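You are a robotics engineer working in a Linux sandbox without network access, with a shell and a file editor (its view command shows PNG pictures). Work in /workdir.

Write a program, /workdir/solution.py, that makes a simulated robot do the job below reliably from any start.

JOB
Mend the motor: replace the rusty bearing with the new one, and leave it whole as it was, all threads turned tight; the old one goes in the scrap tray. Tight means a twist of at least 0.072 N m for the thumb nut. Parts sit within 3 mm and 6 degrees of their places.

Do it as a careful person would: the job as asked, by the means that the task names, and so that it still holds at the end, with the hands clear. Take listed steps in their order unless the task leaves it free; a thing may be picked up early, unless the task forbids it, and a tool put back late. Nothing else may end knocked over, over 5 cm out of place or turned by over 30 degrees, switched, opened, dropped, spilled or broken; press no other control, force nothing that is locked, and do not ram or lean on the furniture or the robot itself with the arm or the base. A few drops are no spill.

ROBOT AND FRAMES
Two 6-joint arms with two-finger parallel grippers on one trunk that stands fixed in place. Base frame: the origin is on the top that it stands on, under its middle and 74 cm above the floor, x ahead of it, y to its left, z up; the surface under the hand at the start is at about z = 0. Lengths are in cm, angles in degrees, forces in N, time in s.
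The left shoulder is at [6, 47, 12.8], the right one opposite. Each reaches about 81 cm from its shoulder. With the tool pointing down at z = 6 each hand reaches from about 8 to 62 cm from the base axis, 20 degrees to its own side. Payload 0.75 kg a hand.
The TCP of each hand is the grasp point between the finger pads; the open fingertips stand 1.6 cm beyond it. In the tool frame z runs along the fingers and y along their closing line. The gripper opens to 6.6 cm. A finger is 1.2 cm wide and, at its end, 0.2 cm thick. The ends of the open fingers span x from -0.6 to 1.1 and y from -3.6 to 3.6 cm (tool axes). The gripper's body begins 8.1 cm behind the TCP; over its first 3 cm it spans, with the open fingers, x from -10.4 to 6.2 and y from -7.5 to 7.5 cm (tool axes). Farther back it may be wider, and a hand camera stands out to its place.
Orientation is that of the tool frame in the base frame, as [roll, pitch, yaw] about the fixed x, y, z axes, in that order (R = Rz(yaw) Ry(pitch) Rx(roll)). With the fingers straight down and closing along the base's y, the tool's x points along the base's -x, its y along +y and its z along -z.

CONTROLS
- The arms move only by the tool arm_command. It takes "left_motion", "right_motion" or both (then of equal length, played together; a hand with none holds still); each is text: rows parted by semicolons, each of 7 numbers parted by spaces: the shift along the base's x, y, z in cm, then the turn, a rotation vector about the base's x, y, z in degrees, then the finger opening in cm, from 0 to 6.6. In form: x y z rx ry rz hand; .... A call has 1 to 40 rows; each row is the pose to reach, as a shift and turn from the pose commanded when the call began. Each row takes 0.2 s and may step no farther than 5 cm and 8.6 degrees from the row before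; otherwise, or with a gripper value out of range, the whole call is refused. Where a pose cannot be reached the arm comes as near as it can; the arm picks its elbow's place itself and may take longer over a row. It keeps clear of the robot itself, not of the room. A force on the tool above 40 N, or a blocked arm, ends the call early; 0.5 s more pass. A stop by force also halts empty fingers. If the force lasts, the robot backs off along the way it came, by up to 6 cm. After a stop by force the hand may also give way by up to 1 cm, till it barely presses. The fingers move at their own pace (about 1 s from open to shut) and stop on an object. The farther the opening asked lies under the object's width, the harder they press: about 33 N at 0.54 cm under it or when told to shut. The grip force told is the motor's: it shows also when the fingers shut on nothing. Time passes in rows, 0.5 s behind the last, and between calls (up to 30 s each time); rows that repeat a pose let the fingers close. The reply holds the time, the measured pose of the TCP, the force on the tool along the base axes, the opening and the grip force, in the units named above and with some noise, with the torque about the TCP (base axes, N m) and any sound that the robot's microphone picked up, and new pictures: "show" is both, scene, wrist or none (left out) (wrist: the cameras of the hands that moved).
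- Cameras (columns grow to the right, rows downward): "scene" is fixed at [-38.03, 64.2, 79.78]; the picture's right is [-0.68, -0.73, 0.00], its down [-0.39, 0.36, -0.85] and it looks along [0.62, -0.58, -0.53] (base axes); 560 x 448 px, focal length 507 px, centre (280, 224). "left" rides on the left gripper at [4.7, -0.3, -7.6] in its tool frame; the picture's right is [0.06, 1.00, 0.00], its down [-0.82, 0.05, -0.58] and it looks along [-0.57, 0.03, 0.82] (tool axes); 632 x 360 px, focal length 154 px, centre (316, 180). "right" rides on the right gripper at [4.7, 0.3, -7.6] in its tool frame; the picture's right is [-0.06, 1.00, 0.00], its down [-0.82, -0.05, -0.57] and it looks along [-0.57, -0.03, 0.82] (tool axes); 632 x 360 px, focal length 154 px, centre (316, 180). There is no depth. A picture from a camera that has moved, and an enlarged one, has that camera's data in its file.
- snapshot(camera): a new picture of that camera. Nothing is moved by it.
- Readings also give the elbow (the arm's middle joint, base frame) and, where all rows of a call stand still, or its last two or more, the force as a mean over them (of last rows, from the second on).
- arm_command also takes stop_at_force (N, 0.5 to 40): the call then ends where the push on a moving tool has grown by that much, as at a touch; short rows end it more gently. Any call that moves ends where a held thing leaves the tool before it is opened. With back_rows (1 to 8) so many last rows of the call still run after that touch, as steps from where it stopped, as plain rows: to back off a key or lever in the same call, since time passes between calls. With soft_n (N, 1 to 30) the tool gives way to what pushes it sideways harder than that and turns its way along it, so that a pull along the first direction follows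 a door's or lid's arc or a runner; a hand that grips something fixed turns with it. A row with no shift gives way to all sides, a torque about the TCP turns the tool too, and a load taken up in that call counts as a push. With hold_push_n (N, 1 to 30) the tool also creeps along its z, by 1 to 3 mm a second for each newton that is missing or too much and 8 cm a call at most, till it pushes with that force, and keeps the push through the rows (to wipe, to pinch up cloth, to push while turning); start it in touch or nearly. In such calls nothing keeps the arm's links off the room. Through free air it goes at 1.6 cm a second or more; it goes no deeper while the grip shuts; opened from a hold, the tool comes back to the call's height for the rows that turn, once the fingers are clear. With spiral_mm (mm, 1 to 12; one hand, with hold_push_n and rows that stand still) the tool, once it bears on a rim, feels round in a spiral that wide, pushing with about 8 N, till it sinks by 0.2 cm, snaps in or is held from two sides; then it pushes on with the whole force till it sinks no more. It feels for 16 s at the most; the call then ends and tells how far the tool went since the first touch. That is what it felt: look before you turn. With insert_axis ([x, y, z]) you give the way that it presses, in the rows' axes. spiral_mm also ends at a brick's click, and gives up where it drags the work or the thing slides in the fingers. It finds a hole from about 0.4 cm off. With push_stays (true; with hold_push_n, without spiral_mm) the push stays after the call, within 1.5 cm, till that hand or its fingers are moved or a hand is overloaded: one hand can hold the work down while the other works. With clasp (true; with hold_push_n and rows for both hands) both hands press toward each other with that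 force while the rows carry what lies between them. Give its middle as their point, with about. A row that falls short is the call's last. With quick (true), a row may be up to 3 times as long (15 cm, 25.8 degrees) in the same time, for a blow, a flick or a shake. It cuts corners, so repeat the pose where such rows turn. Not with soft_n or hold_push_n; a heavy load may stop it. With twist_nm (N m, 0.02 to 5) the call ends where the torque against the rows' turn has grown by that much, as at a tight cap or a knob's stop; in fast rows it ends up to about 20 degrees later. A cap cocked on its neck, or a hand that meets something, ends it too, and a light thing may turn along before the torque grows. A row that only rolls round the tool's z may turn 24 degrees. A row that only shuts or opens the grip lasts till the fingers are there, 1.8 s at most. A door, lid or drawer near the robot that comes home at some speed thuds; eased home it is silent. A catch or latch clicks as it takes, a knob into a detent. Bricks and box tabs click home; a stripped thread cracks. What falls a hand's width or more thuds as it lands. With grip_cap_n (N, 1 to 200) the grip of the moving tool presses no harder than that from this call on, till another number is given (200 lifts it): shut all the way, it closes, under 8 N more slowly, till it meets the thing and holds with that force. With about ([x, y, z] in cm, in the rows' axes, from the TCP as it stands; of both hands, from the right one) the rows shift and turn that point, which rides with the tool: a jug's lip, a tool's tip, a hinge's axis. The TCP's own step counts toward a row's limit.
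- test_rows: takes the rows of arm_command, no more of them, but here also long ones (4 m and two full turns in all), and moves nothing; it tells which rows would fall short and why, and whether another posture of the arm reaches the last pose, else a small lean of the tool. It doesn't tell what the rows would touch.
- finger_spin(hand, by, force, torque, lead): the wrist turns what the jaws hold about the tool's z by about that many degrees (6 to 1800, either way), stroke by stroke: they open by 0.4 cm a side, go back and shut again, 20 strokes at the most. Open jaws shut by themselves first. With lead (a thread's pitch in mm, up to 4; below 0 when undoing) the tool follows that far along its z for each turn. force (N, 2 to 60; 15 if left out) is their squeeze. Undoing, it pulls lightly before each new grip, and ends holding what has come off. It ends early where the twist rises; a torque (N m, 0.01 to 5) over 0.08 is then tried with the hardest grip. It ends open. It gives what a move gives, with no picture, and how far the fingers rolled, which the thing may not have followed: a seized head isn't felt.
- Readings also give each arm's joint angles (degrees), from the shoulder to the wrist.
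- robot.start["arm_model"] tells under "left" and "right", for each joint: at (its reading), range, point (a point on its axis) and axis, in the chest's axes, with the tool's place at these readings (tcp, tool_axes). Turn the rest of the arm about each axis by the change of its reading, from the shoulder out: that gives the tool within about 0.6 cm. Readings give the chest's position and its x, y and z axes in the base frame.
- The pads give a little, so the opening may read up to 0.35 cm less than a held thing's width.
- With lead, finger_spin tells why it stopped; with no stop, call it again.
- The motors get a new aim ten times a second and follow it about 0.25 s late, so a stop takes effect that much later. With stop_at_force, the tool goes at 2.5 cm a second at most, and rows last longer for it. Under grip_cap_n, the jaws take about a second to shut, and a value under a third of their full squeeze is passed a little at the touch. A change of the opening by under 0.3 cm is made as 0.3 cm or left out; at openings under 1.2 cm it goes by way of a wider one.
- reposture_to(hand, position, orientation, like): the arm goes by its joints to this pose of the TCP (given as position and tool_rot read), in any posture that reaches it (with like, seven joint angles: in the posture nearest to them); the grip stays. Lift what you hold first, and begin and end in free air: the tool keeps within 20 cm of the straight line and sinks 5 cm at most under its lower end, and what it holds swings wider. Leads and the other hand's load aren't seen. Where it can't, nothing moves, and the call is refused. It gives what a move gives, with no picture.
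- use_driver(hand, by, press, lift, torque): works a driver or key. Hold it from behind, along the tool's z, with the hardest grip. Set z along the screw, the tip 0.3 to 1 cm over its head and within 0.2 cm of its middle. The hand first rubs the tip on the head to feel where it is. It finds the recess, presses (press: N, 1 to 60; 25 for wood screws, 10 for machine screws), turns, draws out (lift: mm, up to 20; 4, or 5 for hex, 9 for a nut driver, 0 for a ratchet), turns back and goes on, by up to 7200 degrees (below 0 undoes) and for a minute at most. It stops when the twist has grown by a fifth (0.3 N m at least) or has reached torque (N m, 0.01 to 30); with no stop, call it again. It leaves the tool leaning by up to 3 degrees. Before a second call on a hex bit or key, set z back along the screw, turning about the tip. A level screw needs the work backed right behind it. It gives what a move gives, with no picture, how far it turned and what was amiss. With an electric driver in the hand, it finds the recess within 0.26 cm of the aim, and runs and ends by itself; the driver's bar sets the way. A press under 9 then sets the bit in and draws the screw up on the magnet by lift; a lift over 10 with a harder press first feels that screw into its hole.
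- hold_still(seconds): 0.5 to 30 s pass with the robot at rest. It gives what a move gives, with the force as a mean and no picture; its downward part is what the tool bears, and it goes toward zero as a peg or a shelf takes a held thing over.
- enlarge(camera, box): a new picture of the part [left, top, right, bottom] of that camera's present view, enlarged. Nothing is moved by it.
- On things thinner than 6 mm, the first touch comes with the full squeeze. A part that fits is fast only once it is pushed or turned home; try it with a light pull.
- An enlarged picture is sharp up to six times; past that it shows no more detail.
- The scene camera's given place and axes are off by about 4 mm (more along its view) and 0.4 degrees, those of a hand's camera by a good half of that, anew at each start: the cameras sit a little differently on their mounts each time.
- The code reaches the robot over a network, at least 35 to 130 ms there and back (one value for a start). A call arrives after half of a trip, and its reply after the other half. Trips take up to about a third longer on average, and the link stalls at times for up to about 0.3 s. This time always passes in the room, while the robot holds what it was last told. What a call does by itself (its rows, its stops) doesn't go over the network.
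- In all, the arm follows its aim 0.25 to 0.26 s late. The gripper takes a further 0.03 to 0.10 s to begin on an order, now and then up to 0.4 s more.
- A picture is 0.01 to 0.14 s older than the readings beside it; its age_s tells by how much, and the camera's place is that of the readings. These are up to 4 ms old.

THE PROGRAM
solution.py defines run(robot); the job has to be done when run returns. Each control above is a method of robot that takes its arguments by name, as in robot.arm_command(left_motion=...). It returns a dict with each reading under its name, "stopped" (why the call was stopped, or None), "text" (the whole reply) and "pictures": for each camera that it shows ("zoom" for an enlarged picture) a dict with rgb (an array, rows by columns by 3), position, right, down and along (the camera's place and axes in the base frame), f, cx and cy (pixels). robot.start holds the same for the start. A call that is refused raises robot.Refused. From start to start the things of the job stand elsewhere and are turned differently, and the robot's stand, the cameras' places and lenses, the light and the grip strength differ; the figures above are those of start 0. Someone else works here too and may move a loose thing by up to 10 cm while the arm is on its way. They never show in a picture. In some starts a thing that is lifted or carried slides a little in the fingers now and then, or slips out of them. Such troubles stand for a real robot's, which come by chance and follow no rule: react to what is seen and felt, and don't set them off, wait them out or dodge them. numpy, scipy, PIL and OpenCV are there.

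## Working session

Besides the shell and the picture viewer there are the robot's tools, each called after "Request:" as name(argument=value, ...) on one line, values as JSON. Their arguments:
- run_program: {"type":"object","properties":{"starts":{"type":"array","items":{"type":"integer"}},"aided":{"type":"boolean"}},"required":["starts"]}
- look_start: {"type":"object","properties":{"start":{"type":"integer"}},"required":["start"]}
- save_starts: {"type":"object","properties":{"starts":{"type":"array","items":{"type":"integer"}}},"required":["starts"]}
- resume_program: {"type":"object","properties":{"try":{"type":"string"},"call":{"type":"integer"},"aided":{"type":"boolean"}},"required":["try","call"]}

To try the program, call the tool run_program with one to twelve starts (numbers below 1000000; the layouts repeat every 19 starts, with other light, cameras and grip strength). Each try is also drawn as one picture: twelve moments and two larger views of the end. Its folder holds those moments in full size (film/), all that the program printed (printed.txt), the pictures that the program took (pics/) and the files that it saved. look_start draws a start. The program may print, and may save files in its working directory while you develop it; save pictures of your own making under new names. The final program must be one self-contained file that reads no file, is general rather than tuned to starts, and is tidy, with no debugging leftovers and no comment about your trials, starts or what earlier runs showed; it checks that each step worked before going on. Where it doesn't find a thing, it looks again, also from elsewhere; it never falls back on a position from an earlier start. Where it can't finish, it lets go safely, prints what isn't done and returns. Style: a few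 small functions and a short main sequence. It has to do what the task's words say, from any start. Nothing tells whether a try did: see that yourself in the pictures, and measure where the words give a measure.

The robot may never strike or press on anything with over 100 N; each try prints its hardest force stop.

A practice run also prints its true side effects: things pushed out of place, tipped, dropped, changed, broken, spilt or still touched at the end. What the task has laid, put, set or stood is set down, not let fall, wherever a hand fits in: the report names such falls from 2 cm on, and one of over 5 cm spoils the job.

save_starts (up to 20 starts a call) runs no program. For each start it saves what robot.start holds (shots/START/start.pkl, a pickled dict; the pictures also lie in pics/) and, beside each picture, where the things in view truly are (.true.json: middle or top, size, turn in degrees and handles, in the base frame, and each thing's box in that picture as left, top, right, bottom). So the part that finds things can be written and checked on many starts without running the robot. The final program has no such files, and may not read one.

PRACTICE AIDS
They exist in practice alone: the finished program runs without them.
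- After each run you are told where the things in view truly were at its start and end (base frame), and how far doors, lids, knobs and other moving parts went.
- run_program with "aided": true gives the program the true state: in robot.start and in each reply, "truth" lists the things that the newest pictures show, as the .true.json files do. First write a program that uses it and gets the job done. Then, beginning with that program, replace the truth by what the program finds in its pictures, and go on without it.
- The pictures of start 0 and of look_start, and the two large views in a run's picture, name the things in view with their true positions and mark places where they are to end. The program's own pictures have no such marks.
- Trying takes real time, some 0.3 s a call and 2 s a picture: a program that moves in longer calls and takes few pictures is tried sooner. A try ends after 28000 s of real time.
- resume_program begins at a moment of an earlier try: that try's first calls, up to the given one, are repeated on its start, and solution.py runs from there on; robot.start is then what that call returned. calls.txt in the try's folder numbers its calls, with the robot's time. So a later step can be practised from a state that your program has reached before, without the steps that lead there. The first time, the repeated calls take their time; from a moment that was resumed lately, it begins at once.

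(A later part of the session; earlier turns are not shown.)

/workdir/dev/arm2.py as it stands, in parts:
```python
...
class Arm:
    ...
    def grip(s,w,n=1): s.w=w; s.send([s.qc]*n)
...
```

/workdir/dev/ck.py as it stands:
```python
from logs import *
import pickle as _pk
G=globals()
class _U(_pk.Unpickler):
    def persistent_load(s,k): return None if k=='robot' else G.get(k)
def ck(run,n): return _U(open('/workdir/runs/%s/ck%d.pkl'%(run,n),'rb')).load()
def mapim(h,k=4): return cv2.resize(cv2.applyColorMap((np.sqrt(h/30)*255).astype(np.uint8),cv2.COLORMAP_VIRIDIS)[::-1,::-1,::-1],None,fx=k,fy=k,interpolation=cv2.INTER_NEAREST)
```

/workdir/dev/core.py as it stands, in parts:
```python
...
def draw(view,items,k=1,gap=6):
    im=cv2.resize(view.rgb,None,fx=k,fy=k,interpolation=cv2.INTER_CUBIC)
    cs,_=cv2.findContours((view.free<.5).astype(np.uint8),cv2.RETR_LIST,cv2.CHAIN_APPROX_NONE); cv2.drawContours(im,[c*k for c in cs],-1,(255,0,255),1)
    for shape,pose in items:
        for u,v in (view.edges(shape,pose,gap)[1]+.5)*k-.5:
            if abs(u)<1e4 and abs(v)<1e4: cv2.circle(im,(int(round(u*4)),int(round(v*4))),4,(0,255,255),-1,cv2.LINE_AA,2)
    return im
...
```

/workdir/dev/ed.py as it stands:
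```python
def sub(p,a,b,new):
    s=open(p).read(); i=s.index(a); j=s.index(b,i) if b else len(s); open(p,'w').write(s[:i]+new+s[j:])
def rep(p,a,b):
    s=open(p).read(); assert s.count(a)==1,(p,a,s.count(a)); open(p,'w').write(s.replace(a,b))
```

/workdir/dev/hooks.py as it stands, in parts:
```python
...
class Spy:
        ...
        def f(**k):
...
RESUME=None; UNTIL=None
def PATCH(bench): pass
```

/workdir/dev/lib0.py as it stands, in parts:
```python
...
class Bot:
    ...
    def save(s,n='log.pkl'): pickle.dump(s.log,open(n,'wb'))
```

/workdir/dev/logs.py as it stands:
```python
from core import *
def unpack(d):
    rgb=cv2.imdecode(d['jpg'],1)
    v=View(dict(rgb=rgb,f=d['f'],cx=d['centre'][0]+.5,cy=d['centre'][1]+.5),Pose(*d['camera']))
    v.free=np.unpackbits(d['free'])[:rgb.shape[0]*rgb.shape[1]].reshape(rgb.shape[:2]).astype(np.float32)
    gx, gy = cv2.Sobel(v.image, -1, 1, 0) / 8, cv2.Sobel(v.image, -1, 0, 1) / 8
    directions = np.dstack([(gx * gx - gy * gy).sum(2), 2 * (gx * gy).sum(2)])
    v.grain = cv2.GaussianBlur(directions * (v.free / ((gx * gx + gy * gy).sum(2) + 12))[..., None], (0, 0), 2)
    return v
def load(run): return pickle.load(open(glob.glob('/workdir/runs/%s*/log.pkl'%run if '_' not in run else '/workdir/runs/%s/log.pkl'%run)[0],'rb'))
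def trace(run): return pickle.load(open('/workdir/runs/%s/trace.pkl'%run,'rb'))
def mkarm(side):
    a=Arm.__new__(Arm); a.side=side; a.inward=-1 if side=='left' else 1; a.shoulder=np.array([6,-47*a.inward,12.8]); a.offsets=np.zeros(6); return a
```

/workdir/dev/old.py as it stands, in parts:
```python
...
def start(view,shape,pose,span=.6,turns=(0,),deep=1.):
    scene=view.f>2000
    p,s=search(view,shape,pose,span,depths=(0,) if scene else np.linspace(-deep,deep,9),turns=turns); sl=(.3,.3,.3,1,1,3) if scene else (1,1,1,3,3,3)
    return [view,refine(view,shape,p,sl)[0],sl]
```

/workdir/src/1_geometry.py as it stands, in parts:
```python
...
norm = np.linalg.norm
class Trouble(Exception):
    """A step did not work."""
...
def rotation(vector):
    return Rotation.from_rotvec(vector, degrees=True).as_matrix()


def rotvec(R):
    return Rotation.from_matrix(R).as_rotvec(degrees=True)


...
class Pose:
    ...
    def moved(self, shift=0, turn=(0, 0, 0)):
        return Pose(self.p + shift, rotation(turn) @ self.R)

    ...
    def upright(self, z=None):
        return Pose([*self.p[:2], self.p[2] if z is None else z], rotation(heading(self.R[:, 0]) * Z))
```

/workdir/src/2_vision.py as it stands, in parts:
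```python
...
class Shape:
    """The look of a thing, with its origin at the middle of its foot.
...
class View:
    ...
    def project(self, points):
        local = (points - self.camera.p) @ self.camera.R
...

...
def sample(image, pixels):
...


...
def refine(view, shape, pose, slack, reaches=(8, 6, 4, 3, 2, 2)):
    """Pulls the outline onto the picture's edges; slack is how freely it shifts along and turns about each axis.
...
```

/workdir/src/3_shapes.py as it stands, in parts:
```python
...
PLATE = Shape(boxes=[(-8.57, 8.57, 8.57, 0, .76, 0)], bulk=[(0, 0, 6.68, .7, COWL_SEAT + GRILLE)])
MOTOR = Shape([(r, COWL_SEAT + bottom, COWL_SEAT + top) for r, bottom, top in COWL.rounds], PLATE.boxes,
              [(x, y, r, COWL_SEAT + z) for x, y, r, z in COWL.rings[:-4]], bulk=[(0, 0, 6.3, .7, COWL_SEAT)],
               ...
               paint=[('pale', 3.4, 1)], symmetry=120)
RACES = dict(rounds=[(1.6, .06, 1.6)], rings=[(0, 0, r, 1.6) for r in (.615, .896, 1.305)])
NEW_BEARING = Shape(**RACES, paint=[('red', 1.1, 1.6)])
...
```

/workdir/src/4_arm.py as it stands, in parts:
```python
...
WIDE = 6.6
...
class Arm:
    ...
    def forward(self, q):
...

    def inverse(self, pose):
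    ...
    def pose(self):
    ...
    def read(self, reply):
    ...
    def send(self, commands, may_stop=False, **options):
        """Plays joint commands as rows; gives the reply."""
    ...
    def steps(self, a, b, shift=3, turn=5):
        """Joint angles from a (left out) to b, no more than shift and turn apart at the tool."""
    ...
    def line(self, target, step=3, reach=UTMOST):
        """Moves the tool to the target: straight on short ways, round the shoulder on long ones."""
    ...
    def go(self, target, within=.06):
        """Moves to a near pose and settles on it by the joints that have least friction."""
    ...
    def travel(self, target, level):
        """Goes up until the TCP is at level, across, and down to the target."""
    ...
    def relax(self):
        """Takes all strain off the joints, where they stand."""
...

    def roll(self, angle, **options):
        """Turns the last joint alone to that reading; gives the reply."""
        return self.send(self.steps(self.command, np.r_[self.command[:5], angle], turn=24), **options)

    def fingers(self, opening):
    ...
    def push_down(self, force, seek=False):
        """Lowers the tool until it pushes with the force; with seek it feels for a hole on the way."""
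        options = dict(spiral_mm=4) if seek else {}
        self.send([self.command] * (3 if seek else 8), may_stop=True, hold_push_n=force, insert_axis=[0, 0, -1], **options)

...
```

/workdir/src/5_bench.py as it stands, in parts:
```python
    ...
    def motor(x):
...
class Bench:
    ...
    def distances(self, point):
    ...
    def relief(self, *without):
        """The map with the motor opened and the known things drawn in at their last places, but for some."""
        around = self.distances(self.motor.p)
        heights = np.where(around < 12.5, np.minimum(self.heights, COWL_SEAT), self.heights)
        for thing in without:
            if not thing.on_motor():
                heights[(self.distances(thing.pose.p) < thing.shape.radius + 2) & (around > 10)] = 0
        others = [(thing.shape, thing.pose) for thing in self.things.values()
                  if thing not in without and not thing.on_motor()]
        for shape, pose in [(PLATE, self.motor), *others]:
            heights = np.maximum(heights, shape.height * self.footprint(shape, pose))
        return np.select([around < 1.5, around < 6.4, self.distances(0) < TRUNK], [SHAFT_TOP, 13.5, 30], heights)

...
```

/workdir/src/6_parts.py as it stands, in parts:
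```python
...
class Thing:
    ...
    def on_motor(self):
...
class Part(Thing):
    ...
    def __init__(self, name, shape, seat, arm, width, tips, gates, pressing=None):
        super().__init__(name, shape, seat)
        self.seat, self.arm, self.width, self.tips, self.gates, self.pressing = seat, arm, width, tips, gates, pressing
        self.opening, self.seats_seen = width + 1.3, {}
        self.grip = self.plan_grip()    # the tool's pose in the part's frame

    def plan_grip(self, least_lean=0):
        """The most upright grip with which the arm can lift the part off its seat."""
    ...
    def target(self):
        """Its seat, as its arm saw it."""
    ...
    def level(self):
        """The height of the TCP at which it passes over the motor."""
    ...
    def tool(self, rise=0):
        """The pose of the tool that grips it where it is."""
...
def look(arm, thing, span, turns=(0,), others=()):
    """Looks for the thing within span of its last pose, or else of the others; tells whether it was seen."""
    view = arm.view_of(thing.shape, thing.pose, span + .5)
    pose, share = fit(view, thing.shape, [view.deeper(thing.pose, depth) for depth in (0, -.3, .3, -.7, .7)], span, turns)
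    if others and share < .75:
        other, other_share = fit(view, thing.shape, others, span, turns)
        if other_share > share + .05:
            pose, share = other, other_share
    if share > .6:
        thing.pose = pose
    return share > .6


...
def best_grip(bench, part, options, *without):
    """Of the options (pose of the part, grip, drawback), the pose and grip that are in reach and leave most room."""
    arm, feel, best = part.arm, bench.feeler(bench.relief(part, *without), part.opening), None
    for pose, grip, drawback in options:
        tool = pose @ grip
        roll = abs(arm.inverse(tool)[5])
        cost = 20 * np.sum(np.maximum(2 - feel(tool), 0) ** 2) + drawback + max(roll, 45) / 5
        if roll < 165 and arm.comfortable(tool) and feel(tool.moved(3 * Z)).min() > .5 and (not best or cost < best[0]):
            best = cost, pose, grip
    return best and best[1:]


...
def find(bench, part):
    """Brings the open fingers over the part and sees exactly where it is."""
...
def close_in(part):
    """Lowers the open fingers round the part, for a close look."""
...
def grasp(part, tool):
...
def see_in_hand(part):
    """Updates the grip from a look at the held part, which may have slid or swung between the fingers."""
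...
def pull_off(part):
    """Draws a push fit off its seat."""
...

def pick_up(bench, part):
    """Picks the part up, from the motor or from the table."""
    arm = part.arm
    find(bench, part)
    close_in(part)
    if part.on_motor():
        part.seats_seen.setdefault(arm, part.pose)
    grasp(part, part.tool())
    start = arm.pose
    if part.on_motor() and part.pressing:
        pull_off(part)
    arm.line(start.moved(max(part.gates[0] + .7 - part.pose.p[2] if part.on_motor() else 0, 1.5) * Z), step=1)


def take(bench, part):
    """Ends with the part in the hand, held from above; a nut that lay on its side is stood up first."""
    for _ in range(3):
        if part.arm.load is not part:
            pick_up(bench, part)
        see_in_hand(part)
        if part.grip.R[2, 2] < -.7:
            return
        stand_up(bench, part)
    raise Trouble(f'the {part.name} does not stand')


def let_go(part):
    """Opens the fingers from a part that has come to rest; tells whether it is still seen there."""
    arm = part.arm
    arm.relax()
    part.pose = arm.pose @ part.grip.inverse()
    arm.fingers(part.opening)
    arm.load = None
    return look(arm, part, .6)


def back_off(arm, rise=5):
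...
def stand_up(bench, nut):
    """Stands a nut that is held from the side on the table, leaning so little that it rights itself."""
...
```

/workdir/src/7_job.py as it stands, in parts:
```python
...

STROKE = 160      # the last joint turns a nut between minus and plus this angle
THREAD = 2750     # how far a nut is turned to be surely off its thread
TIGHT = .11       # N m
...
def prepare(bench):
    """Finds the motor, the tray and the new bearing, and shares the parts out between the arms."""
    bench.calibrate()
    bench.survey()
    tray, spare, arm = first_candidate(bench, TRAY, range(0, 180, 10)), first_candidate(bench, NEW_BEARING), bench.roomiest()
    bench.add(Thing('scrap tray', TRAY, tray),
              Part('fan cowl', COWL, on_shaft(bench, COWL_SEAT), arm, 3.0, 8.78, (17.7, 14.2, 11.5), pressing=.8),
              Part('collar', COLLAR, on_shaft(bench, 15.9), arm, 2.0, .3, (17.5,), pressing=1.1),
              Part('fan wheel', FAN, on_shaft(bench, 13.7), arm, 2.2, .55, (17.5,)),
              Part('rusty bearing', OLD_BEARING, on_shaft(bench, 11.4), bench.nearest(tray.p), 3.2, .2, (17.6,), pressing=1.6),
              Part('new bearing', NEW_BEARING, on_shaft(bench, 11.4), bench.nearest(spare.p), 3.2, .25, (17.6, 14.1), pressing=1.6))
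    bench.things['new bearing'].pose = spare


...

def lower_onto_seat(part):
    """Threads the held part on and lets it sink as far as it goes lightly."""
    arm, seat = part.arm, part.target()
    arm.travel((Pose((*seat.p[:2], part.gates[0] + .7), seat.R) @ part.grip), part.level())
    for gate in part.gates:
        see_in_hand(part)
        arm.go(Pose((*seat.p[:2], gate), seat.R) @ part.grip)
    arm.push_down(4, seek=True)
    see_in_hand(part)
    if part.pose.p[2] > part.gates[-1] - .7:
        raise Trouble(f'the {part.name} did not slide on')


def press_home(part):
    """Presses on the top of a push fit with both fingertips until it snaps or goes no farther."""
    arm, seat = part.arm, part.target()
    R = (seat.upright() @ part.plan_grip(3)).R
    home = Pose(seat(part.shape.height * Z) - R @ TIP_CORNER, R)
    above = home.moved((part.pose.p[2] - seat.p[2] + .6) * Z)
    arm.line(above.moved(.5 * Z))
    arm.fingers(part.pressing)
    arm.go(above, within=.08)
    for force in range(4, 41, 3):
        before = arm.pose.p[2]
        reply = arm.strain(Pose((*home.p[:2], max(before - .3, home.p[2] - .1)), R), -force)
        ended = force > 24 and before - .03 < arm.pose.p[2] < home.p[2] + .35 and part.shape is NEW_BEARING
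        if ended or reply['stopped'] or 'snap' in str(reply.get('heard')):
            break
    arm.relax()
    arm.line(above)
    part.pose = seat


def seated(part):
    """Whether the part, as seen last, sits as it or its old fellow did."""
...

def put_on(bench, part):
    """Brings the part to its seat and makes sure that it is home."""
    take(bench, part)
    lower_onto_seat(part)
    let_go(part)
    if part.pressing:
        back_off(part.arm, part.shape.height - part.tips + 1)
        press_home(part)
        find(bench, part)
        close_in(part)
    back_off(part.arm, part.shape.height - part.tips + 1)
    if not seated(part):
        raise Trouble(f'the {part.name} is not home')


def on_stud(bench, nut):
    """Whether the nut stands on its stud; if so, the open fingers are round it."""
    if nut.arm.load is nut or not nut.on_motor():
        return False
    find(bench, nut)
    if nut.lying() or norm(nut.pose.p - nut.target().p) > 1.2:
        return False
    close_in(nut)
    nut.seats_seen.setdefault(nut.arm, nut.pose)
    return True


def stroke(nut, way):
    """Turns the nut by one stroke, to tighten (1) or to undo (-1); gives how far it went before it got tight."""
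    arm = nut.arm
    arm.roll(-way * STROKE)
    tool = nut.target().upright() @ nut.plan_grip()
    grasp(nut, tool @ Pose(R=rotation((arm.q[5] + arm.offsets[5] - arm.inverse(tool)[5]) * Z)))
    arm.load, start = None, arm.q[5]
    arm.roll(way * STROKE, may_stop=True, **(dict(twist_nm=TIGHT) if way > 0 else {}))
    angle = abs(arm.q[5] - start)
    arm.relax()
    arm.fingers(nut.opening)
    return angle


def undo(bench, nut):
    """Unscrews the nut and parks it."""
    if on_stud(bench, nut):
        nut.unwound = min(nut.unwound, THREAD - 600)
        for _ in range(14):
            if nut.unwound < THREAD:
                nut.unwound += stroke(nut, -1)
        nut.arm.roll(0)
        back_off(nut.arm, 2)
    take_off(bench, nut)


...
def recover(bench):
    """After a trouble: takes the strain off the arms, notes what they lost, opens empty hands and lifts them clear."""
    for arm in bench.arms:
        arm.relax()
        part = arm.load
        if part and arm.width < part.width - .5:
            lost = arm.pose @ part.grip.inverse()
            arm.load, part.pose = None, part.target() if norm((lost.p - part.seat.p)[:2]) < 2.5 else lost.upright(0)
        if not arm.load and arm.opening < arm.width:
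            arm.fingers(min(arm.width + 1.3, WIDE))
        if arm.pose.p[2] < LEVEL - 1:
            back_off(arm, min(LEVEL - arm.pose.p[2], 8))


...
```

```bash
cd /workdir/dev && cat > /tmp/a.py <<'E'
import sys; sys.path.insert(0,'/workdir/dev')
from ck import *
b,k,n=ck('041_start6',171)
arm=b.arms[1]
nut=b.things['first thumb nut']; print(nut.tool().p,arm.offsets)
for t in trace('041_start6'):
    if 181<t['n']<214 or 252<t['n']<264 or 774<t['n']<788:
        p=arm.forward(t['q1']+arm.offsets); c=arm.forward(t['c1']+arm.offsets)
        print(t['n'],t['by'][:2],p.p,'lean %.1f'%(np.degrees(np.arccos(-p.R[2,2]))),'dc',(t['c1']-t['c0'])[[0,1,2,4]],'dq',(t['q1']-t['q0'])[[0,1,2,4]],'e',(t['c1']-t['q1'])[[1,2]],t['F'])
E
python3 /tmp/a.py
```

```text
[39.85 -1.22 14.06] [ 0.11  0.06 -0.83 -1.01  2.05  0.03]
182 ['roll', 'new'] [40.23 -1.16 13.95] lean 5.7 dc [0. 0. 0. 0.] dq [-0.01  0.88 -1.82  1.26] e [-0.62 -0.34] [-5.8, -7.2, -1.5]
183 ['fingers', 'grasp'] [40.18 -1.1  13.95] lean 5.7 dc [0. 0. 0. 0.] dq [ 0.08 -0.01  0.02 -0.07] e [-0.61 -0.36] [3.3, 5.0, 3.8]
184 ['roll', 'new'] [40.27 -1.19 13.96] lean 5.6 dc [0. 0. 0. 0.] dq [-0.16  0.16 -0.33  0.33] e [-0.77 -0.03] [-8.3, -11.5, 0.6]
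185 ['relax', 'stroke'] [40.26 -1.19 13.97] lean 5.5 dc [-0.04 -0.38 -0.32  0.41] dq [ 0.11  0.03 -0.07  0.08] e [-1.18 -0.28] [-11.2, -14.7, -8.9]
186 ['fingers', 'stroke'] [40.23 -1.2  14.1 ] lean 5.5 dc [0. 0. 0. 0.] dq [-0.01  0.02 -0.29  0.31] e [-1.2   0.01] [-10.3, -13.3, -5.5]
187 ['roll', 'new'] [40.26 -1.19 14.03] lean 5.5 dc [0. 0. 0. 0.] dq [-0.06  0.07  0.01 -0.08] e [-1.27  0.01] [-6.4, -8.1, -3.1]
188 ['follow', 'go'] [40.31 -1.09 14.54] lean 6.0 dc [ 0.14 -0.    0.   -0.28] dq [ 0.02  0.04 -1.02  0.45] e [-1.32  1.03] [0.2, -0.6, 0.8]
189 ['follow', 'go'] [40.26 -1.13 13.52] lean 5.4 dc [-0.    0.    0.9  -0.45] dq [-0.02  0.05  1.83 -1.24] e [-1.36  0.1 ] [10.4, 11.6, 10.5]
190 ['follow', 'go'] [40.21 -1.16 13.78] lean 5.4 dc [ 0.   -0.   -1.21  0.85] dq [ 0.03 -0.06 -0.4   0.48] e [-1.31 -0.71] [-4.6, -4.4, -2.8]
191 ['follow', 'go'] [40.2  -1.17 14.05] lean 5.5 dc [ 0.   -0.   -0.45  0.17] dq [ 0.   -0.02 -0.48  0.43] e [-1.29 -0.68] [-7.3, -10.9, -4.8]
192 ['follow', 'go'] [40.26 -1.03 13.75] lean 5.7 dc [ 0.   -0.    0.   -0.43] dq [ 0.03  0.03  0.55 -0.87] e [-1.32 -1.23] [-2.0, -3.6, -2.3]
193 ['follow', 'go'] [40.22 -1.14 13.52] lean 5.4 dc [-0.17  0.   -0.52  0.76] dq [-0.03 -0.04  0.49 -0.08] e [-1.28 -2.25] [12.3, 16.4, 5.0]
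194 ['follow', 'go'] [40.25 -1.21 14.19] lean 5.6 dc [ 0.   -0.   -0.86  0.58] dq [-0.07 -0.11 -1.07  0.97] e [-1.17 -2.04] [-6.3, -6.4, -5.1]
195 ['follow', 'go'] [40.43 -1.1  14.51] lean 6.3 dc [ 0.18 -0.    0.   -0.44] dq [-0.01  0.01 -0.58 -0.12] e [-1.18 -1.45] [4.1, 6.5, 0.8]
196 ['follow', 'go'] [40.28 -1.06 14.75] lean 6.3 dc [ 0.12  0.    1.01 -0.27] dq [ 0.11 -0.07 -0.35  0.41] e [-1.11 -0.09] [-8.6, -13.4, -5.2]
197 ['fingers', 'grasp'] [40.22 -1.   14.8 ] lean 6.2 dc [0. 0. 0. 0.] dq [ 0.04  0.17 -0.42  0.3 ] e [-1.28  0.33] [-11.8, -16.1, -1.2]
198 ['roll', 'new'] [40.55 -1.03 14.77] lean 6.8 dc [0. 0. 0. 0.] dq [-0.17 -0.22  0.51 -0.91] e [-1.07 -0.19] [7.7, 9.4, 6.1]
199 ['relax', 'stroke'] [40.55 -1.03 14.77] lean 6.9 dc [-0.28 -0.1  -0.16 -0.38] dq [-0.   -0.03  0.05 -0.04] e [-1.14 -0.4 ] [3.1, 5.0, 4.9]
200 ['fingers', 'stroke'] [40.52 -1.01 14.77] lean 6.9 dc [0. 0. 0. 0.] dq [ 0. -0.  0.  0.] e [-1.13 -0.4 ] [2.9, 3.9, 2.0]
201 ['roll', 'new'] [40.58 -1.1  14.74] lean 6.7 dc [0. 0. 0. 0.] dq [0.   0.02 0.01 0.1 ] e [-1.15 -0.41] [6.7, 7.9, 3.7]
202 ['follow', 'line'] [40.24 -1.09 13.73] lean 5.7 dc [ 0.27 -1.12  1.76 -0.77] dq [ 0.13  0.06  1.78 -0.8 ] e [-2.33 -0.43] [12.8, 14.6, 3.2]
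203 ['follow', 'go'] [40.14 -1.13 13.95] lean 5.5 dc [ 0.   -0.   -0.88  0.64] dq [ 0.03 -0.01 -0.41  0.6 ] e [-2.32 -0.9 ] [5.0, 6.7, -0.8]
204 ['follow', 'go'] [40.26 -0.98 13.98] lean 6.1 dc [-0.27 -0.    0.   -0.43] dq [-0.01 -0.02  0.02 -0.57] e [-2.3  -0.92] [5.1, 7.7, -0.1]
205 ['follow', 'go'] [40.26 -1.12 14.28] lean 5.9 dc [-0.06  0.    0.    0.44] dq [-0.1  -0.04 -0.52  0.74] e [-2.26 -0.4 ] [-3.9, -4.0, -5.5]
206 ['follow', 'go'] [40.36 -1.01 14.38] lean 6.4 dc [ 0.   -0.    0.67 -0.5 ] dq [-0.02  0.07 -0.31 -0.2 ] e [-2.34  0.58] [10.0, 13.5, 3.8]
207 ['follow', 'go'] [40.24 -1.18 13.57] lean 5.4 dc [0.   0.   0.47 0.  ] dq [-0.   -0.01  1.51 -0.58] e [-2.32 -0.46] [11.9, 15.3, 4.0]
208 ['follow', 'go'] [40.23 -1.21 13.82] lean 5.5 dc [ 0.   -0.   -1.12  0.64] dq [-0.   -0.03 -0.42  0.4 ] e [-2.29 -1.17] [-1.8, -2.0, -4.9]
209 ['follow', 'go'] [40.3  -1.18 14.53] lean 6.0 dc [ 0.   -0.   -0.38  0.  ] dq [-0.01 -0.03 -1.27  0.8 ] e [-2.26 -0.28] [4.7, 6.2, 0.7]
210 ['follow', 'go'] [40.33 -1.1  13.65] lean 5.8 dc [ 0.27 -0.    1.07 -0.86] dq [ 0.04  0.1   1.49 -1.41] e [-2.36 -0.7 ] [13.9, 16.6, 3.2]
211 ['follow', 'go'] [40.26 -1.15 13.99] lean 5.7 dc [ 0.04  0.   -1.02  0.86] dq [ 0.02 -0.06 -0.55  0.68] e [-2.3  -1.17] [-1.6, -2.9, -5.5]
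212 ['fingers', 'grasp'] [40.18 -1.12 14.01] lean 5.7 dc [0. 0. 0. 0.] dq [ 0.04  0.02 -0.07  0.13] e [-2.32 -1.1 ] [-0.3, -0.6, 0.3]
213 ['roll', 'new'] [40.23 -1.2  14.21] lean 5.6 dc [0. 0. 0. 0.] dq [-0.09  0.05 -0.48  0.49] e [-2.37 -0.62] [-11.4, -15.4, -17.9]
253 ['relax', 'stroke'] [40.29 -1.14 14.77] lean 6.3 dc [-0.16  0.87  0.74 -0.46] dq [ 0.   -0.05 -1.02  0.74] e [-1.11  0.67] [-11.5, -14.9, -5.5]
254 ['fingers', 'stroke'] [40.33 -1.15 14.77] lean 6.4 dc [0. 0. 0. 0.] dq [ 0.    0.06 -0.11  0.02] e [-1.17  0.78] [3.7, 5.3, 4.2]
255 ['roll', 'new'] [40.29 -1.22 14.06] lean 5.8 dc [0. 0. 0. 0.] dq [-0.04  0.03  1.27 -0.73] e [-1.2  -0.49] [-5.1, -7.8, -2.8]
256 ['follow', 'go'] [40.34 -1.16 14.41] lean 6.2 dc [ 0.18 -0.   -0.   -0.29] dq [-0.   -0.06 -0.53  0.2 ] e [-1.14  0.04] [-9.8, -13.1, -5.0]
257 ['follow', 'go'] [40.29 -1.11 13.84] lean 5.9 dc [ 0.08  0.    0.71 -0.42] dq [ 0.07  0.08  0.93 -0.77] e [-1.22 -0.18] [4.3, 5.2, 3.1]
258 ['follow', 'go'] [40.25 -1.16 13.83] lean 5.8 dc [ 0.    0.   -0.71  0.53] dq [ 0.   -0.01  0.02  0.17] e [-1.21 -0.91] [-4.4, -5.3, -3.5]
259 ['follow', 'go'] [40.23 -1.09 14.58] lean 6.2 dc [ 0.   -0.   -0.37  0.18] dq [ 0.05 -0.07 -1.27  0.88] e [-1.14 -0.02] [-2.4, -5.0, -0.5]
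260 ['follow', 'go'] [40.24 -1.02 13.53] lean 6.0 dc [-0.   -0.    1.15 -0.85] dq [ 0.07  0.01  1.98 -1.74] e [-1.15 -0.84] [10.3, 12.7, 8.3]
261 ['follow', 'go'] [40.19 -1.12 14.2 ] lean 6.0 dc [-0.25  0.   -1.21  1.03] dq [-0.02 -0.12 -1.07  1.15] e [-1.03 -0.98] [-7.4, -10.4, -5.1]
262 ['fingers', 'grasp'] [40.19 -1.11 14.23] lean 6.0 dc [0. 0. 0. 0.] dq [ 0.01  0.03 -0.11  0.07] e [-1.06 -0.87] [1.0, 1.3, 1.6]
263 ['roll', 'new'] [40.76 -0.89 14.54] lean 7.5 dc [0. 0. 0. 0.] dq [-0.37  0.17 -0.79 -0.87] e [-1.23 -0.08] [0.7, 0.2, -7.9]
775 ['fingers', 'stroke'] [40.16 -1.23 14.38] lean 4.7 dc [0. 0. 0. 0.] dq [ 0.01 -0.08 -0.93  0.91] e [-0.87  0.17] [-11.0, -16.2, -5.5]
776 ['roll', 'new'] [40.13 -1.19 13.9 ] lean 4.5 dc [0. 0. 0. 0.] dq [ 0.01  0.06  0.81 -0.66] e [-0.92 -0.63] [4.5, 4.7, 2.7]
777 ['follow', 'go'] [40.24 -1.05 14.57] lean 5.4 dc [-0.14 -0.   -0.42 -0.25] dq [-0.   -0.07 -1.13  0.34] e [-0.86  0.07] [-12.0, -14.5, -5.2]
778 ['follow', 'go'] [40.32 -1.01 14.25] lean 5.4 dc [-0.04  0.    1.13 -0.52] dq [-0.04  0.1   0.44 -0.55] e [-0.96  0.76] [-2.5, -2.4, 1.0]
779 ['follow', 'go'] [40.27 -1.09 13.5 ] lean 4.7 dc [0.   0.   0.27 0.  ] dq [-0.01  0.12  1.2  -0.61] e [-1.07 -0.16] [-5.7, -7.8, -1.9]
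780 ['follow', 'go'] [40.19 -1.23 14.17] lean 4.7 dc [ 0.    0.   -1.26  0.94] dq [ 0.01 -0.15 -1.02  1.21] e [-0.92 -0.4 ] [-10.0, -14.1, -6.2]
781 ['follow', 'go'] [40.39 -1.06 14.31] lean 5.4 dc [ 0.   -0.    0.   -0.55] dq [-0.06  0.08 -0.39 -0.44] e [-1.01 -0.01] [-9.2, -12.4, -5.1]
782 ['follow', 'go'] [40.32 -1.14 13.66] lean 4.7 dc [ 0.26  0.    0.7  -0.  ] dq [ 0.    0.12  0.99 -0.43] e [-1.13 -0.3 ] [5.9, 8.2, 4.6]
783 ['follow', 'go'] [40.22 -1.25 13.9 ] lean 4.5 dc [ 0.06  0.   -1.    0.72] dq [ 0.02 -0.09 -0.31  0.64] e [-1.04 -0.99] [-8.5, -11.5, -3.7]
784 ['follow', 'go'] [40.23 -1.02 13.46] lean 4.7 dc [ 0.05 -0.   -0.25 -0.34] dq [ 0.14  0.09  0.7  -1.06] e [-1.13 -1.94] [7.4, 9.5, 2.9]
785 ['follow', 'go'] [40.16 -1.12 13.7 ] lean 4.5 dc [-0.26  0.   -0.98  1.07] dq [-0.   -0.05 -0.38  0.65] e [-1.08 -2.54] [-3.9, -4.4, -5.1]
786 ['fingers', 'grasp'] [40.25 -1.19 14.37] lean 4.8 dc [0. 0. 0. 0.] dq [-0.15  0.02 -1.31  0.97] e [-1.1  -1.23] [-6.5, -9.2, -1.8]
787 ['roll', 'new'] [40.15 -1.12 14.35] lean 4.5 dc [0. 0. 0. 0.] dq [ 0.16  0.65 -1.21  0.92] e [-1.75 -0.03] [5.3, 10.2, 6.3]
```

```bash
cd /workdir; nproc; cat dev/ed.py; cat > /tmp/e.py <<'E'
exec(open('dev/ed.py').read())
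E
cat > /tmp/a.py <<'E'
import sys; sys.path.insert(0,'/workdir/dev')
from ck import *
from PIL import Image
ims=[]
for run in ['041_start%d'%s for s in (0,6,7,11,13,15)]:
    n=min(int(f.split('ck')[-1][:-4]) for f in glob.glob('/workdir/runs/%s/ck*.pkl'%run))
    b,k,n=ck(run,n)
    views=[unpack(e['view']) for e in load(run) if e['tag']=='survey'][:7]
    levels=np.arange(0,30,2)
    seen=np.zeros((len(levels),*b.CELLS.shape[:2]),bool)
    for view in views:
        bare = cv2.erode(view.colours['table'] * view.free, np.ones((3, 3)))
        seen|=[sample(bare, view.project(b.CELLS + z * Z)) > .99 for z in levels]
    old=np.where(seen.any(0),levels[seen.argmax(0)],30.)
    seen[:3]&=seen[3]|(b.distances(b.motor.p)>11.5)
    new=np.where(seen.any(0),levels[seen.argmax(0)],30.)
    i,j=np.unravel_index(b.distances(b.motor.p).argmin(),old.shape)
    ims.append(np.vstack([mapim(np.minimum(h[i-32:i+32,j-32:j+32],9.2),3) for h in (old,new)]))
Image.fromarray(np.hstack(ims)).save('/tmp/m.png')
E
python3 /tmp/a.py
```

```text
2
def sub(p,a,b,new):
    s=open(p).read(); i=s.index(a); j=s.index(b,i) if b else len(s); open(p,'w').write(s[:i]+new+s[j:])
def rep(p,a,b):
    s=open(p).read(); assert s.count(a)==1,(p,a,s.count(a)); open(p,'w').write(s.replace(a,b))
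```

View /tmp/m.png

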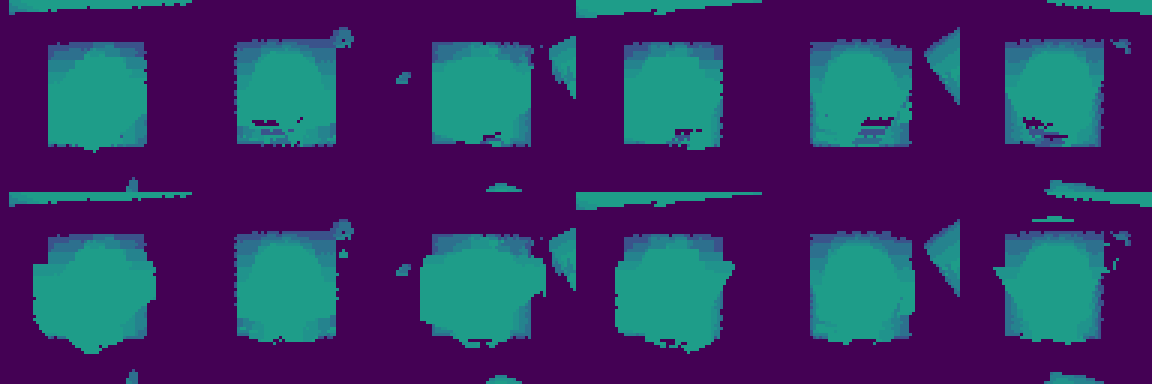

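```bash
cd /workdir/dev && cat > /tmp/a.py <<'E'
import sys; sys.path.insert(0,'/workdir/dev')
from ck import *
from PIL import Image
BOX=Shape(boxes=[(-9.9,-6,2.9,3.8,8.3,0)])
ims=[]
for run in ['041_start%d'%s for s in (0,7,13,11)]:
  n=min(int(f.split('ck')[-1][:-4]) for f in glob.glob('/workdir/runs/%s/ck*.pkl'%run))
  b,k,n=ck(run,n); c=0
  for e in load(run):
    if e['tag']=='look' and c<3:
        v=unpack(e['view']); px=v.project(b.motor([(-9.9,2.9,8.3),(-9.9,-2.9,8.3),(-9.9,0,3.8)]))
        if sample(v.free,px[None]).sum()>1.9 and ((b.motor((-9.9,0,8.3))-v.camera.p)@v.camera.R[:,2])>2:
            v.rgb=(255*(v.rgb/255.)**.6).astype(np.uint8); c+=1
            ims.append(cv2.resize(draw(v,[(BOX,b.motor),(PLATE,b.motor)]),(500,285)))
print(len(ims)); ims=ims[:9]
while len(ims)%3: ims.append(0*ims[0])
Image.fromarray(np.vstack([np.hstack(ims[i:i+3]) for i in range(0,len(ims),3)])).save('/tmp/m.png')
E
python3 /tmp/a.py
```

```text
12
numpy/_core/fromnumeric.py:3860: RuntimeWarning: Mean of empty slice.
  return _methods._mean(a, axis=axis, dtype=dtype,
numpy/_core/_methods.py:144: RuntimeWarning: invalid value encountered in scalar divide
  ret = ret.dtype.type(ret / rcount)
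```

View /tmp/m.png

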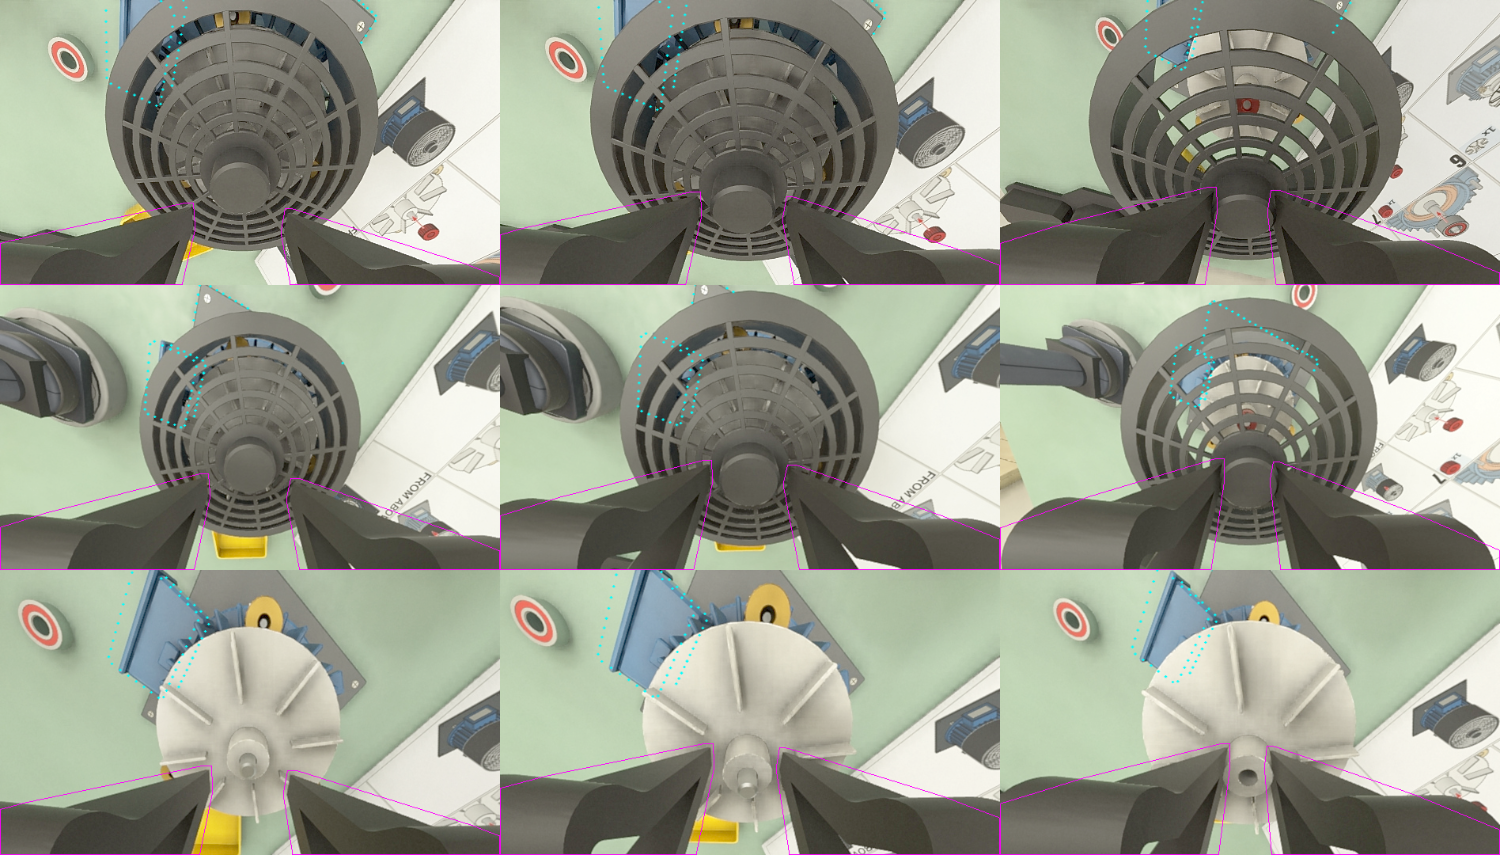

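```bash
cd /workdir && cat > /tmp/e.py <<'E'
exec(open('dev/ed.py').read())
S,A,B,P,J='src/3_shapes.py','src/4_arm.py','src/5_bench.py','src/6_parts.py','src/7_job.py'
rep(S,"MOTOR = Shape([(r,","TERMINAL_BOX = Shape(boxes=[(-9.4, -6, 3.3, 0, 8.4, 0)])\nMOTOR = Shape([(r,")
rep(S,"rings=[(0, 0, r, 1.6) for r in (.615, .896, 1.305)])","rings=[(0, 0, r, 1.6) for r in (.615, .896, 1.305)], bulk=[(0, 0, .45, 1.6, 5.6)])")
rep(B,"[(PLATE, self.motor), *others]","[(PLATE, self.motor), (TERMINAL_BOX, self.motor), *others]")
rep(A,'''    def roll(self, angle, **options):
        """Turns the last joint alone to that reading; gives the reply."""
        return self.send(self.steps(self.command, np.r_[self.command[:5], angle], turn=24), **options)
''','''    def roll(self, angle, pace=24, **options):
        """Turns the last joint alone to that reading, by pace degrees a row."""
        self.send(self.steps(self.command, np.r_[self.command[:5], angle], turn=pace), **options)
''')
rep(A,"self.send([self.command] * (3 if seek else 8),","self.send([self.command] * (3 if seek else 12),")
E
python3 /tmp/e.py; cat > /tmp/a.py <<'E'
import sys; sys.path.insert(0,'/workdir/dev')
from ck import *
for run in ['041_start%d'%s for s in (6,7,13,15)]:
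  out=[]
  for e in load(run):
    if e['tag']=='look' and e['name']=='new bearing' and e['share']>.3:
        v=unpack(e['view']); pose=Pose(*e['pose']); r=[]
        for sh in (NEW_BEARING,Shape([(1.6,.06,1.53)],rings=[(0,0,r,1.6) for r in (.68,.896,1.305)],bulk=[(0,0,.45,1.6,5.6)]),Shape([(1.6,.06,1.53)],rings=[(0,0,r,1.6) for r in (.896,1.305)],bulk=[(0,0,.45,1.6,5.6)])):
            p,s=refine(v,sh,pose,(.5,.5,.5,1.5,1.5,.01),(6,4,3,2,2)); r+=[s,p.p[2]-pose.p[2]]
        out.append([e['n'],pose.p[2],e['share'],*r])
  print(run); print(np.array(out)[:9])
E
python3 /tmp/a.py
```

```text
041_start6
[[614.     0.2    0.84   0.85  -0.01   0.68  -0.01   0.68  -0.02]
 [616.     0.21   0.68   0.72  -0.     0.58   0.02   0.54   0.  ]
 [620.     1.16   0.66   0.69  -0.     0.52  -0.01   0.55  -0.01]
 [624.    18.6    0.66   0.68  -0.     0.53  -0.01   0.54  -0.01]
 [627.    17.62   0.65   0.67  -0.     0.53  -0.01   0.53  -0.01]
 [635.    13.17   0.58   0.65  -0.     0.5   -0.01   0.52  -0.01]
 [636.    13.17   0.65   0.74  -0.     0.57  -0.01   0.57  -0.01]
 [639.    13.21   0.57   0.63   0.     0.45  -0.04   0.44  -0.04]
 [657.    11.56   0.86   0.97   0.01   0.88   0.06   0.88   0.06]]
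041_start7
[[530.     0.1    0.87   0.9   -0.01   0.79   0.09   0.76   0.04]
 [532.     0.11   0.72   0.74  -0.     0.67   0.11   0.58   0.03]
 [541.     1.25   0.69   0.73  -0.     0.56  -0.01   0.56  -0.01]
 [545.    18.59   0.73   0.74  -0.     0.56  -0.01   0.56  -0.01]
 [550.    17.69   0.68   0.72  -0.     0.56  -0.01   0.56  -0.02]
 [560.    13.7    0.58   0.66   0.     0.56  -0.03   0.55  -0.03]
 [561.    13.7    0.55   0.61  -0.04   0.57  -0.02   0.56  -0.02]
 [565.    20.1    0.71   0.75   0.     0.59  -0.     0.58  -0.  ]
 [567.    18.57   0.67   0.7   -0.     0.54  -0.     0.54  -0.01]]
041_start13
[[509.     0.1    0.87   0.9   -0.01   0.8    0.     0.8   -0.  ]
 [511.     0.13   0.86   0.87  -0.     0.77   0.01   0.77   0.  ]
 [513.     0.09   0.84   0.85  -0.     0.63  -0.03   0.63  -0.03]
 [518.     0.86   0.78   0.78  -0.     0.59  -0.01   0.63  -0.01]
 [524.    18.14   0.81   0.84  -0.     0.62  -0.01   0.66  -0.01]
 [530.    17.59   0.8    0.82  -0.     0.62  -0.01   0.66  -0.01]
 [539.    13.67   0.57   0.68   0.01   0.52   0.01   0.53   0.01]
 [540.    13.68   0.71   0.79   0.     0.62  -0.     0.62  -0.  ]
 [545.    19.01   0.67   0.7   -0.     0.56  -0.01   0.54  -0.01]]
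041_start15
[[504.     0.13   0.87   0.87   0.     0.71  -0.     0.69  -0.02]
 [506.     0.14   0.7    0.72   0.     0.56  -0.01   0.55  -0.01]
 [511.     0.97   0.59   0.64  -0.     0.53   0.01   0.56   0.01]
 [512.     0.96   0.64   0.69   0.     0.57   0.01   0.6    0.01]
 [518.    18.58   0.68   0.72  -0.     0.55  -0.01   0.56  -0.01]
 [524.    17.54   0.68   0.7   -0.     0.54  -0.01   0.54  -0.01]
 [534.    13.61   0.55   0.6    0.02   0.56   0.01   0.58   0.01]
 [535.    13.6    0.6    0.68   0.02   0.6    0.02   0.62   0.01]
 [539.    20.06   0.64   0.66  -0.     0.55  -0.01   0.58  -0.01]]
```

```bash
cd /workdir && cat > /tmp/e.py <<'E'
exec(open('dev/ed.py').read())
S,A,B,P,J='src/3_shapes.py','src/4_arm.py','src/5_bench.py','src/6_parts.py','src/7_job.py'
rep(P,'''    if share > .6:
        thing.pose = pose
    return share > .6
''','''    seen = share > (.6 if span > 1 else .5)
    if seen:
        thing.pose = pose
    return seen
''')
rep(P,"self.opening, self.seats_seen = width + 1.3, {}","self.opening, self.seats_seen, self.blocked = width + 1.3, {}, []")
rep(P,'''        cost = 20 * np.sum(np.maximum(2 - feel(tool), 0) ** 2) + drawback + max(roll, 45) / 5
''','''        failures = sum(norm(rotvec(tool.R @ R.T)) < 25 for R in part.blocked)
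        cost = 20 * np.sum(np.maximum(2 - feel(tool), 0) ** 2) + drawback + max(roll, 45) / 5 + 300 * failures
''')
sub(P,"def pick_up(bench, part):","def let_go(part):",'''def pick_up(bench, part):
    """Picks the part up, from the motor or from the table."""
    arm = part.arm
    try:
        find(bench, part)
        close_in(part)
        if part.on_motor():
            part.seats_seen.setdefault(arm, part.pose)
        grasp(part, part.tool())
    except Trouble:
        part.blocked.append(arm.pose.R)
        raise
    start, rest, part.blocked = arm.pose, part.pose.p[2], []
    if part.on_motor() and part.pressing:
        pull_off(part)
    arm.line(start.moved(max(part.gates[0] + .7 - rest if part.on_motor() else 0, 1.8) * Z), step=1)
    see_in_hand(part)
    if part.pose.p[2] < rest + .35:
        let_go(part)
        raise Trouble(f'the {part.name} did not come up')


def take(bench, part):
    """Ends with the part in the hand, held from above; a nut that lay on its side is stood up first."""
    for _ in range(3):
        if part.arm.load is part:
            see_in_hand(part)
        else:
            pick_up(bench, part)
        if part.grip.R[2, 2] < -.7:
            return
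        stand_up(bench, part)
    raise Trouble(f'the {part.name} does not stand')


''')
sub(J,"def lower_onto_seat(part):","def press_home(part):",'''def lower_onto_seat(part):
    """Threads the held part on and lets it sink as far as it goes lightly."""
    arm, seat = part.arm, part.target()
    gates = [Pose(seat.p + (z - part.seat.p[2]) * Z, seat.R) for z in part.gates]
    arm.travel(gates[0].moved(.7 * Z) @ part.grip, part.level())
    for gate in gates:
        see_in_hand(part)
        arm.go(gate @ part.grip)
    for seek in (False, True):
        arm.push_down(4, seek)
        see_in_hand(part)
        if part.pose.p[2] < gates[-1].p[2] - .7:
            return
    raise Trouble(f'the {part.name} did not slide on')


''')
sub(J,"def put_on(bench, part):","def on_stud(",'''def put_on(bench, part):
    """Brings the part to its seat and makes sure that it is home."""
    clearance = part.shape.height - part.tips + 1
    take(bench, part)
    lower_onto_seat(part)
    let_go(part)
    for _ in range(2 if part.pressing else 0):
        back_off(part.arm, clearance)
        press_home(part)
        find(bench, part)
        close_in(part)
        if seated(part) or not part.on_motor():
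            break
    back_off(part.arm, clearance)
    if not seated(part):
        raise Trouble(f'the {part.name} is not home')


''')
sub(J,"def stroke(nut, way):","def undo(",'''def round_nut(nut):
    """The pose of the tool round the nut on its stud, with the last joint as it stands."""
    arm, tool = nut.arm, nut.target().upright() @ nut.plan_grip()
    return tool @ Pose(R=rotation((arm.q[5] + arm.offsets[5] - arm.inverse(tool)[5]) * Z))


def stroke(nut, way):
    """Turns the nut by one stroke, to tighten (1) or to undo (-1); gives how far it went before it got tight."""
    arm = nut.arm
    arm.go(round_nut(nut), within=.3)
    arm.roll(-way * STROKE)
    grasp(nut, round_nut(nut))
    arm.load, start = None, arm.q[5]
    arm.roll(way * STROKE, may_stop=True, **(dict(pace=8.2, twist_nm=TIGHT) if way > 0 else {}))
    angle = abs(arm.q[5] - start)
    if arm.width < nut.width - .6:
        raise Trouble(f'the fingers slipped off the {nut.name}')
    arm.relax()
    arm.fingers(nut.opening)
    return angle


''')
rep(J,"(17.6, 14.1), pressing","(17.5, 14.2), pressing")
rep(J,"STROKE = 160      #","STROKE = 160      #")
rep(J,'''        if not arm.load and arm.opening < arm.width:
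            arm.fingers(min(arm.width + 1.3, WIDE))
''','''        if not arm.load and arm.width > arm.opening + .5:
            arm.fingers(min(arm.width + 1.3, WIDE))
''')
E
python3 /tmp/e.py; sed -i 's/def PATCH(bench): pass/def PATCH(bench):\n    for t in bench.things.values():\n        if isinstance(t,Part): t.__dict__.setdefault("blocked",[])\n    bench.things["new bearing"].gates=(17.5,14.2)/' dev/hooks.py; grep -n "pace=8.2" -B3 -A3 src/7_job.py | head -5; python3 - <<'E'
print(320/8.2)
E
dev/b.sh 11 041_start13 503
```

```text
166-    arm.roll(-way * STROKE)
167-    grasp(nut, round_nut(nut))
168-    arm.load, start = None, arm.q[5]
169:    arm.roll(way * STROKE, may_stop=True, **(dict(pace=8.2, twist_nm=TIGHT) if way > 0 else {}))
170-    angle = abs(arm.q[5] - start)
39.024390243902445
1368 lines
```

Request:
resume_program(try="041_start13", call=503, aided=true)

```text
start 13: the program ran to its end; ended at 872 s after 151 calls; force stops 3, the hardest at 40 N; side effects: none; picture: runs/042_start13/film.png
truly, at the start (base frame, cm): new bearing middle [17.5, -2.3, 0.8], turned 57.0 degrees; fan wheel middle [35.0, 4.0, 14.8], turned -90.0 degrees; fan cowl middle [35.0, 4.0, 14.3], turned -90.0 degrees; scrap tray top [39.5, -14.5, 0.4], turned 36.0 degrees; scrap tray middle [39.5, -14.5, 1.4], turned 36.0 degrees; leaflet middle [62.2, 6.3, 13.3], turned -88.0 degrees
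truly, at the end (base frame, cm): new bearing middle [35.0, 4.0, 12.2], turned 45.0 degrees; end shield middle [50.2, 38.8, 1.5], turned -43.0 degrees; fan wheel middle [17.6, 24.9, 1.1], turned -96.0 degrees; thumb nut middle [12.6, 12.5, 0.9], turned -130.0 degrees; thumb nut middle [10.3, 18.0, 0.9], turned -138.0 degrees; thumb nut middle [22.9, -12.6, 0.9], turned -108.0 degrees; fan collar middle [19.2, 13.4, 0.6], turned -103.0 degrees; fan cowl middle [35.2, 27.8, 5.1], turned -67.0 degrees; rusty bearing middle [36.9, -15.1, 1.2], turned -90.0 degrees; scrap tray top [38.9, -14.2, 0.4], turned 35.0 degrees; scrap tray middle [38.9, -14.2, 1.4], turned 35.0 degrees; leaflet middle [62.2, 6.3, 13.3], turned -88.0 degrees
finished fit the new bearing 654 871.9
['591 the new bearing is not home']
```

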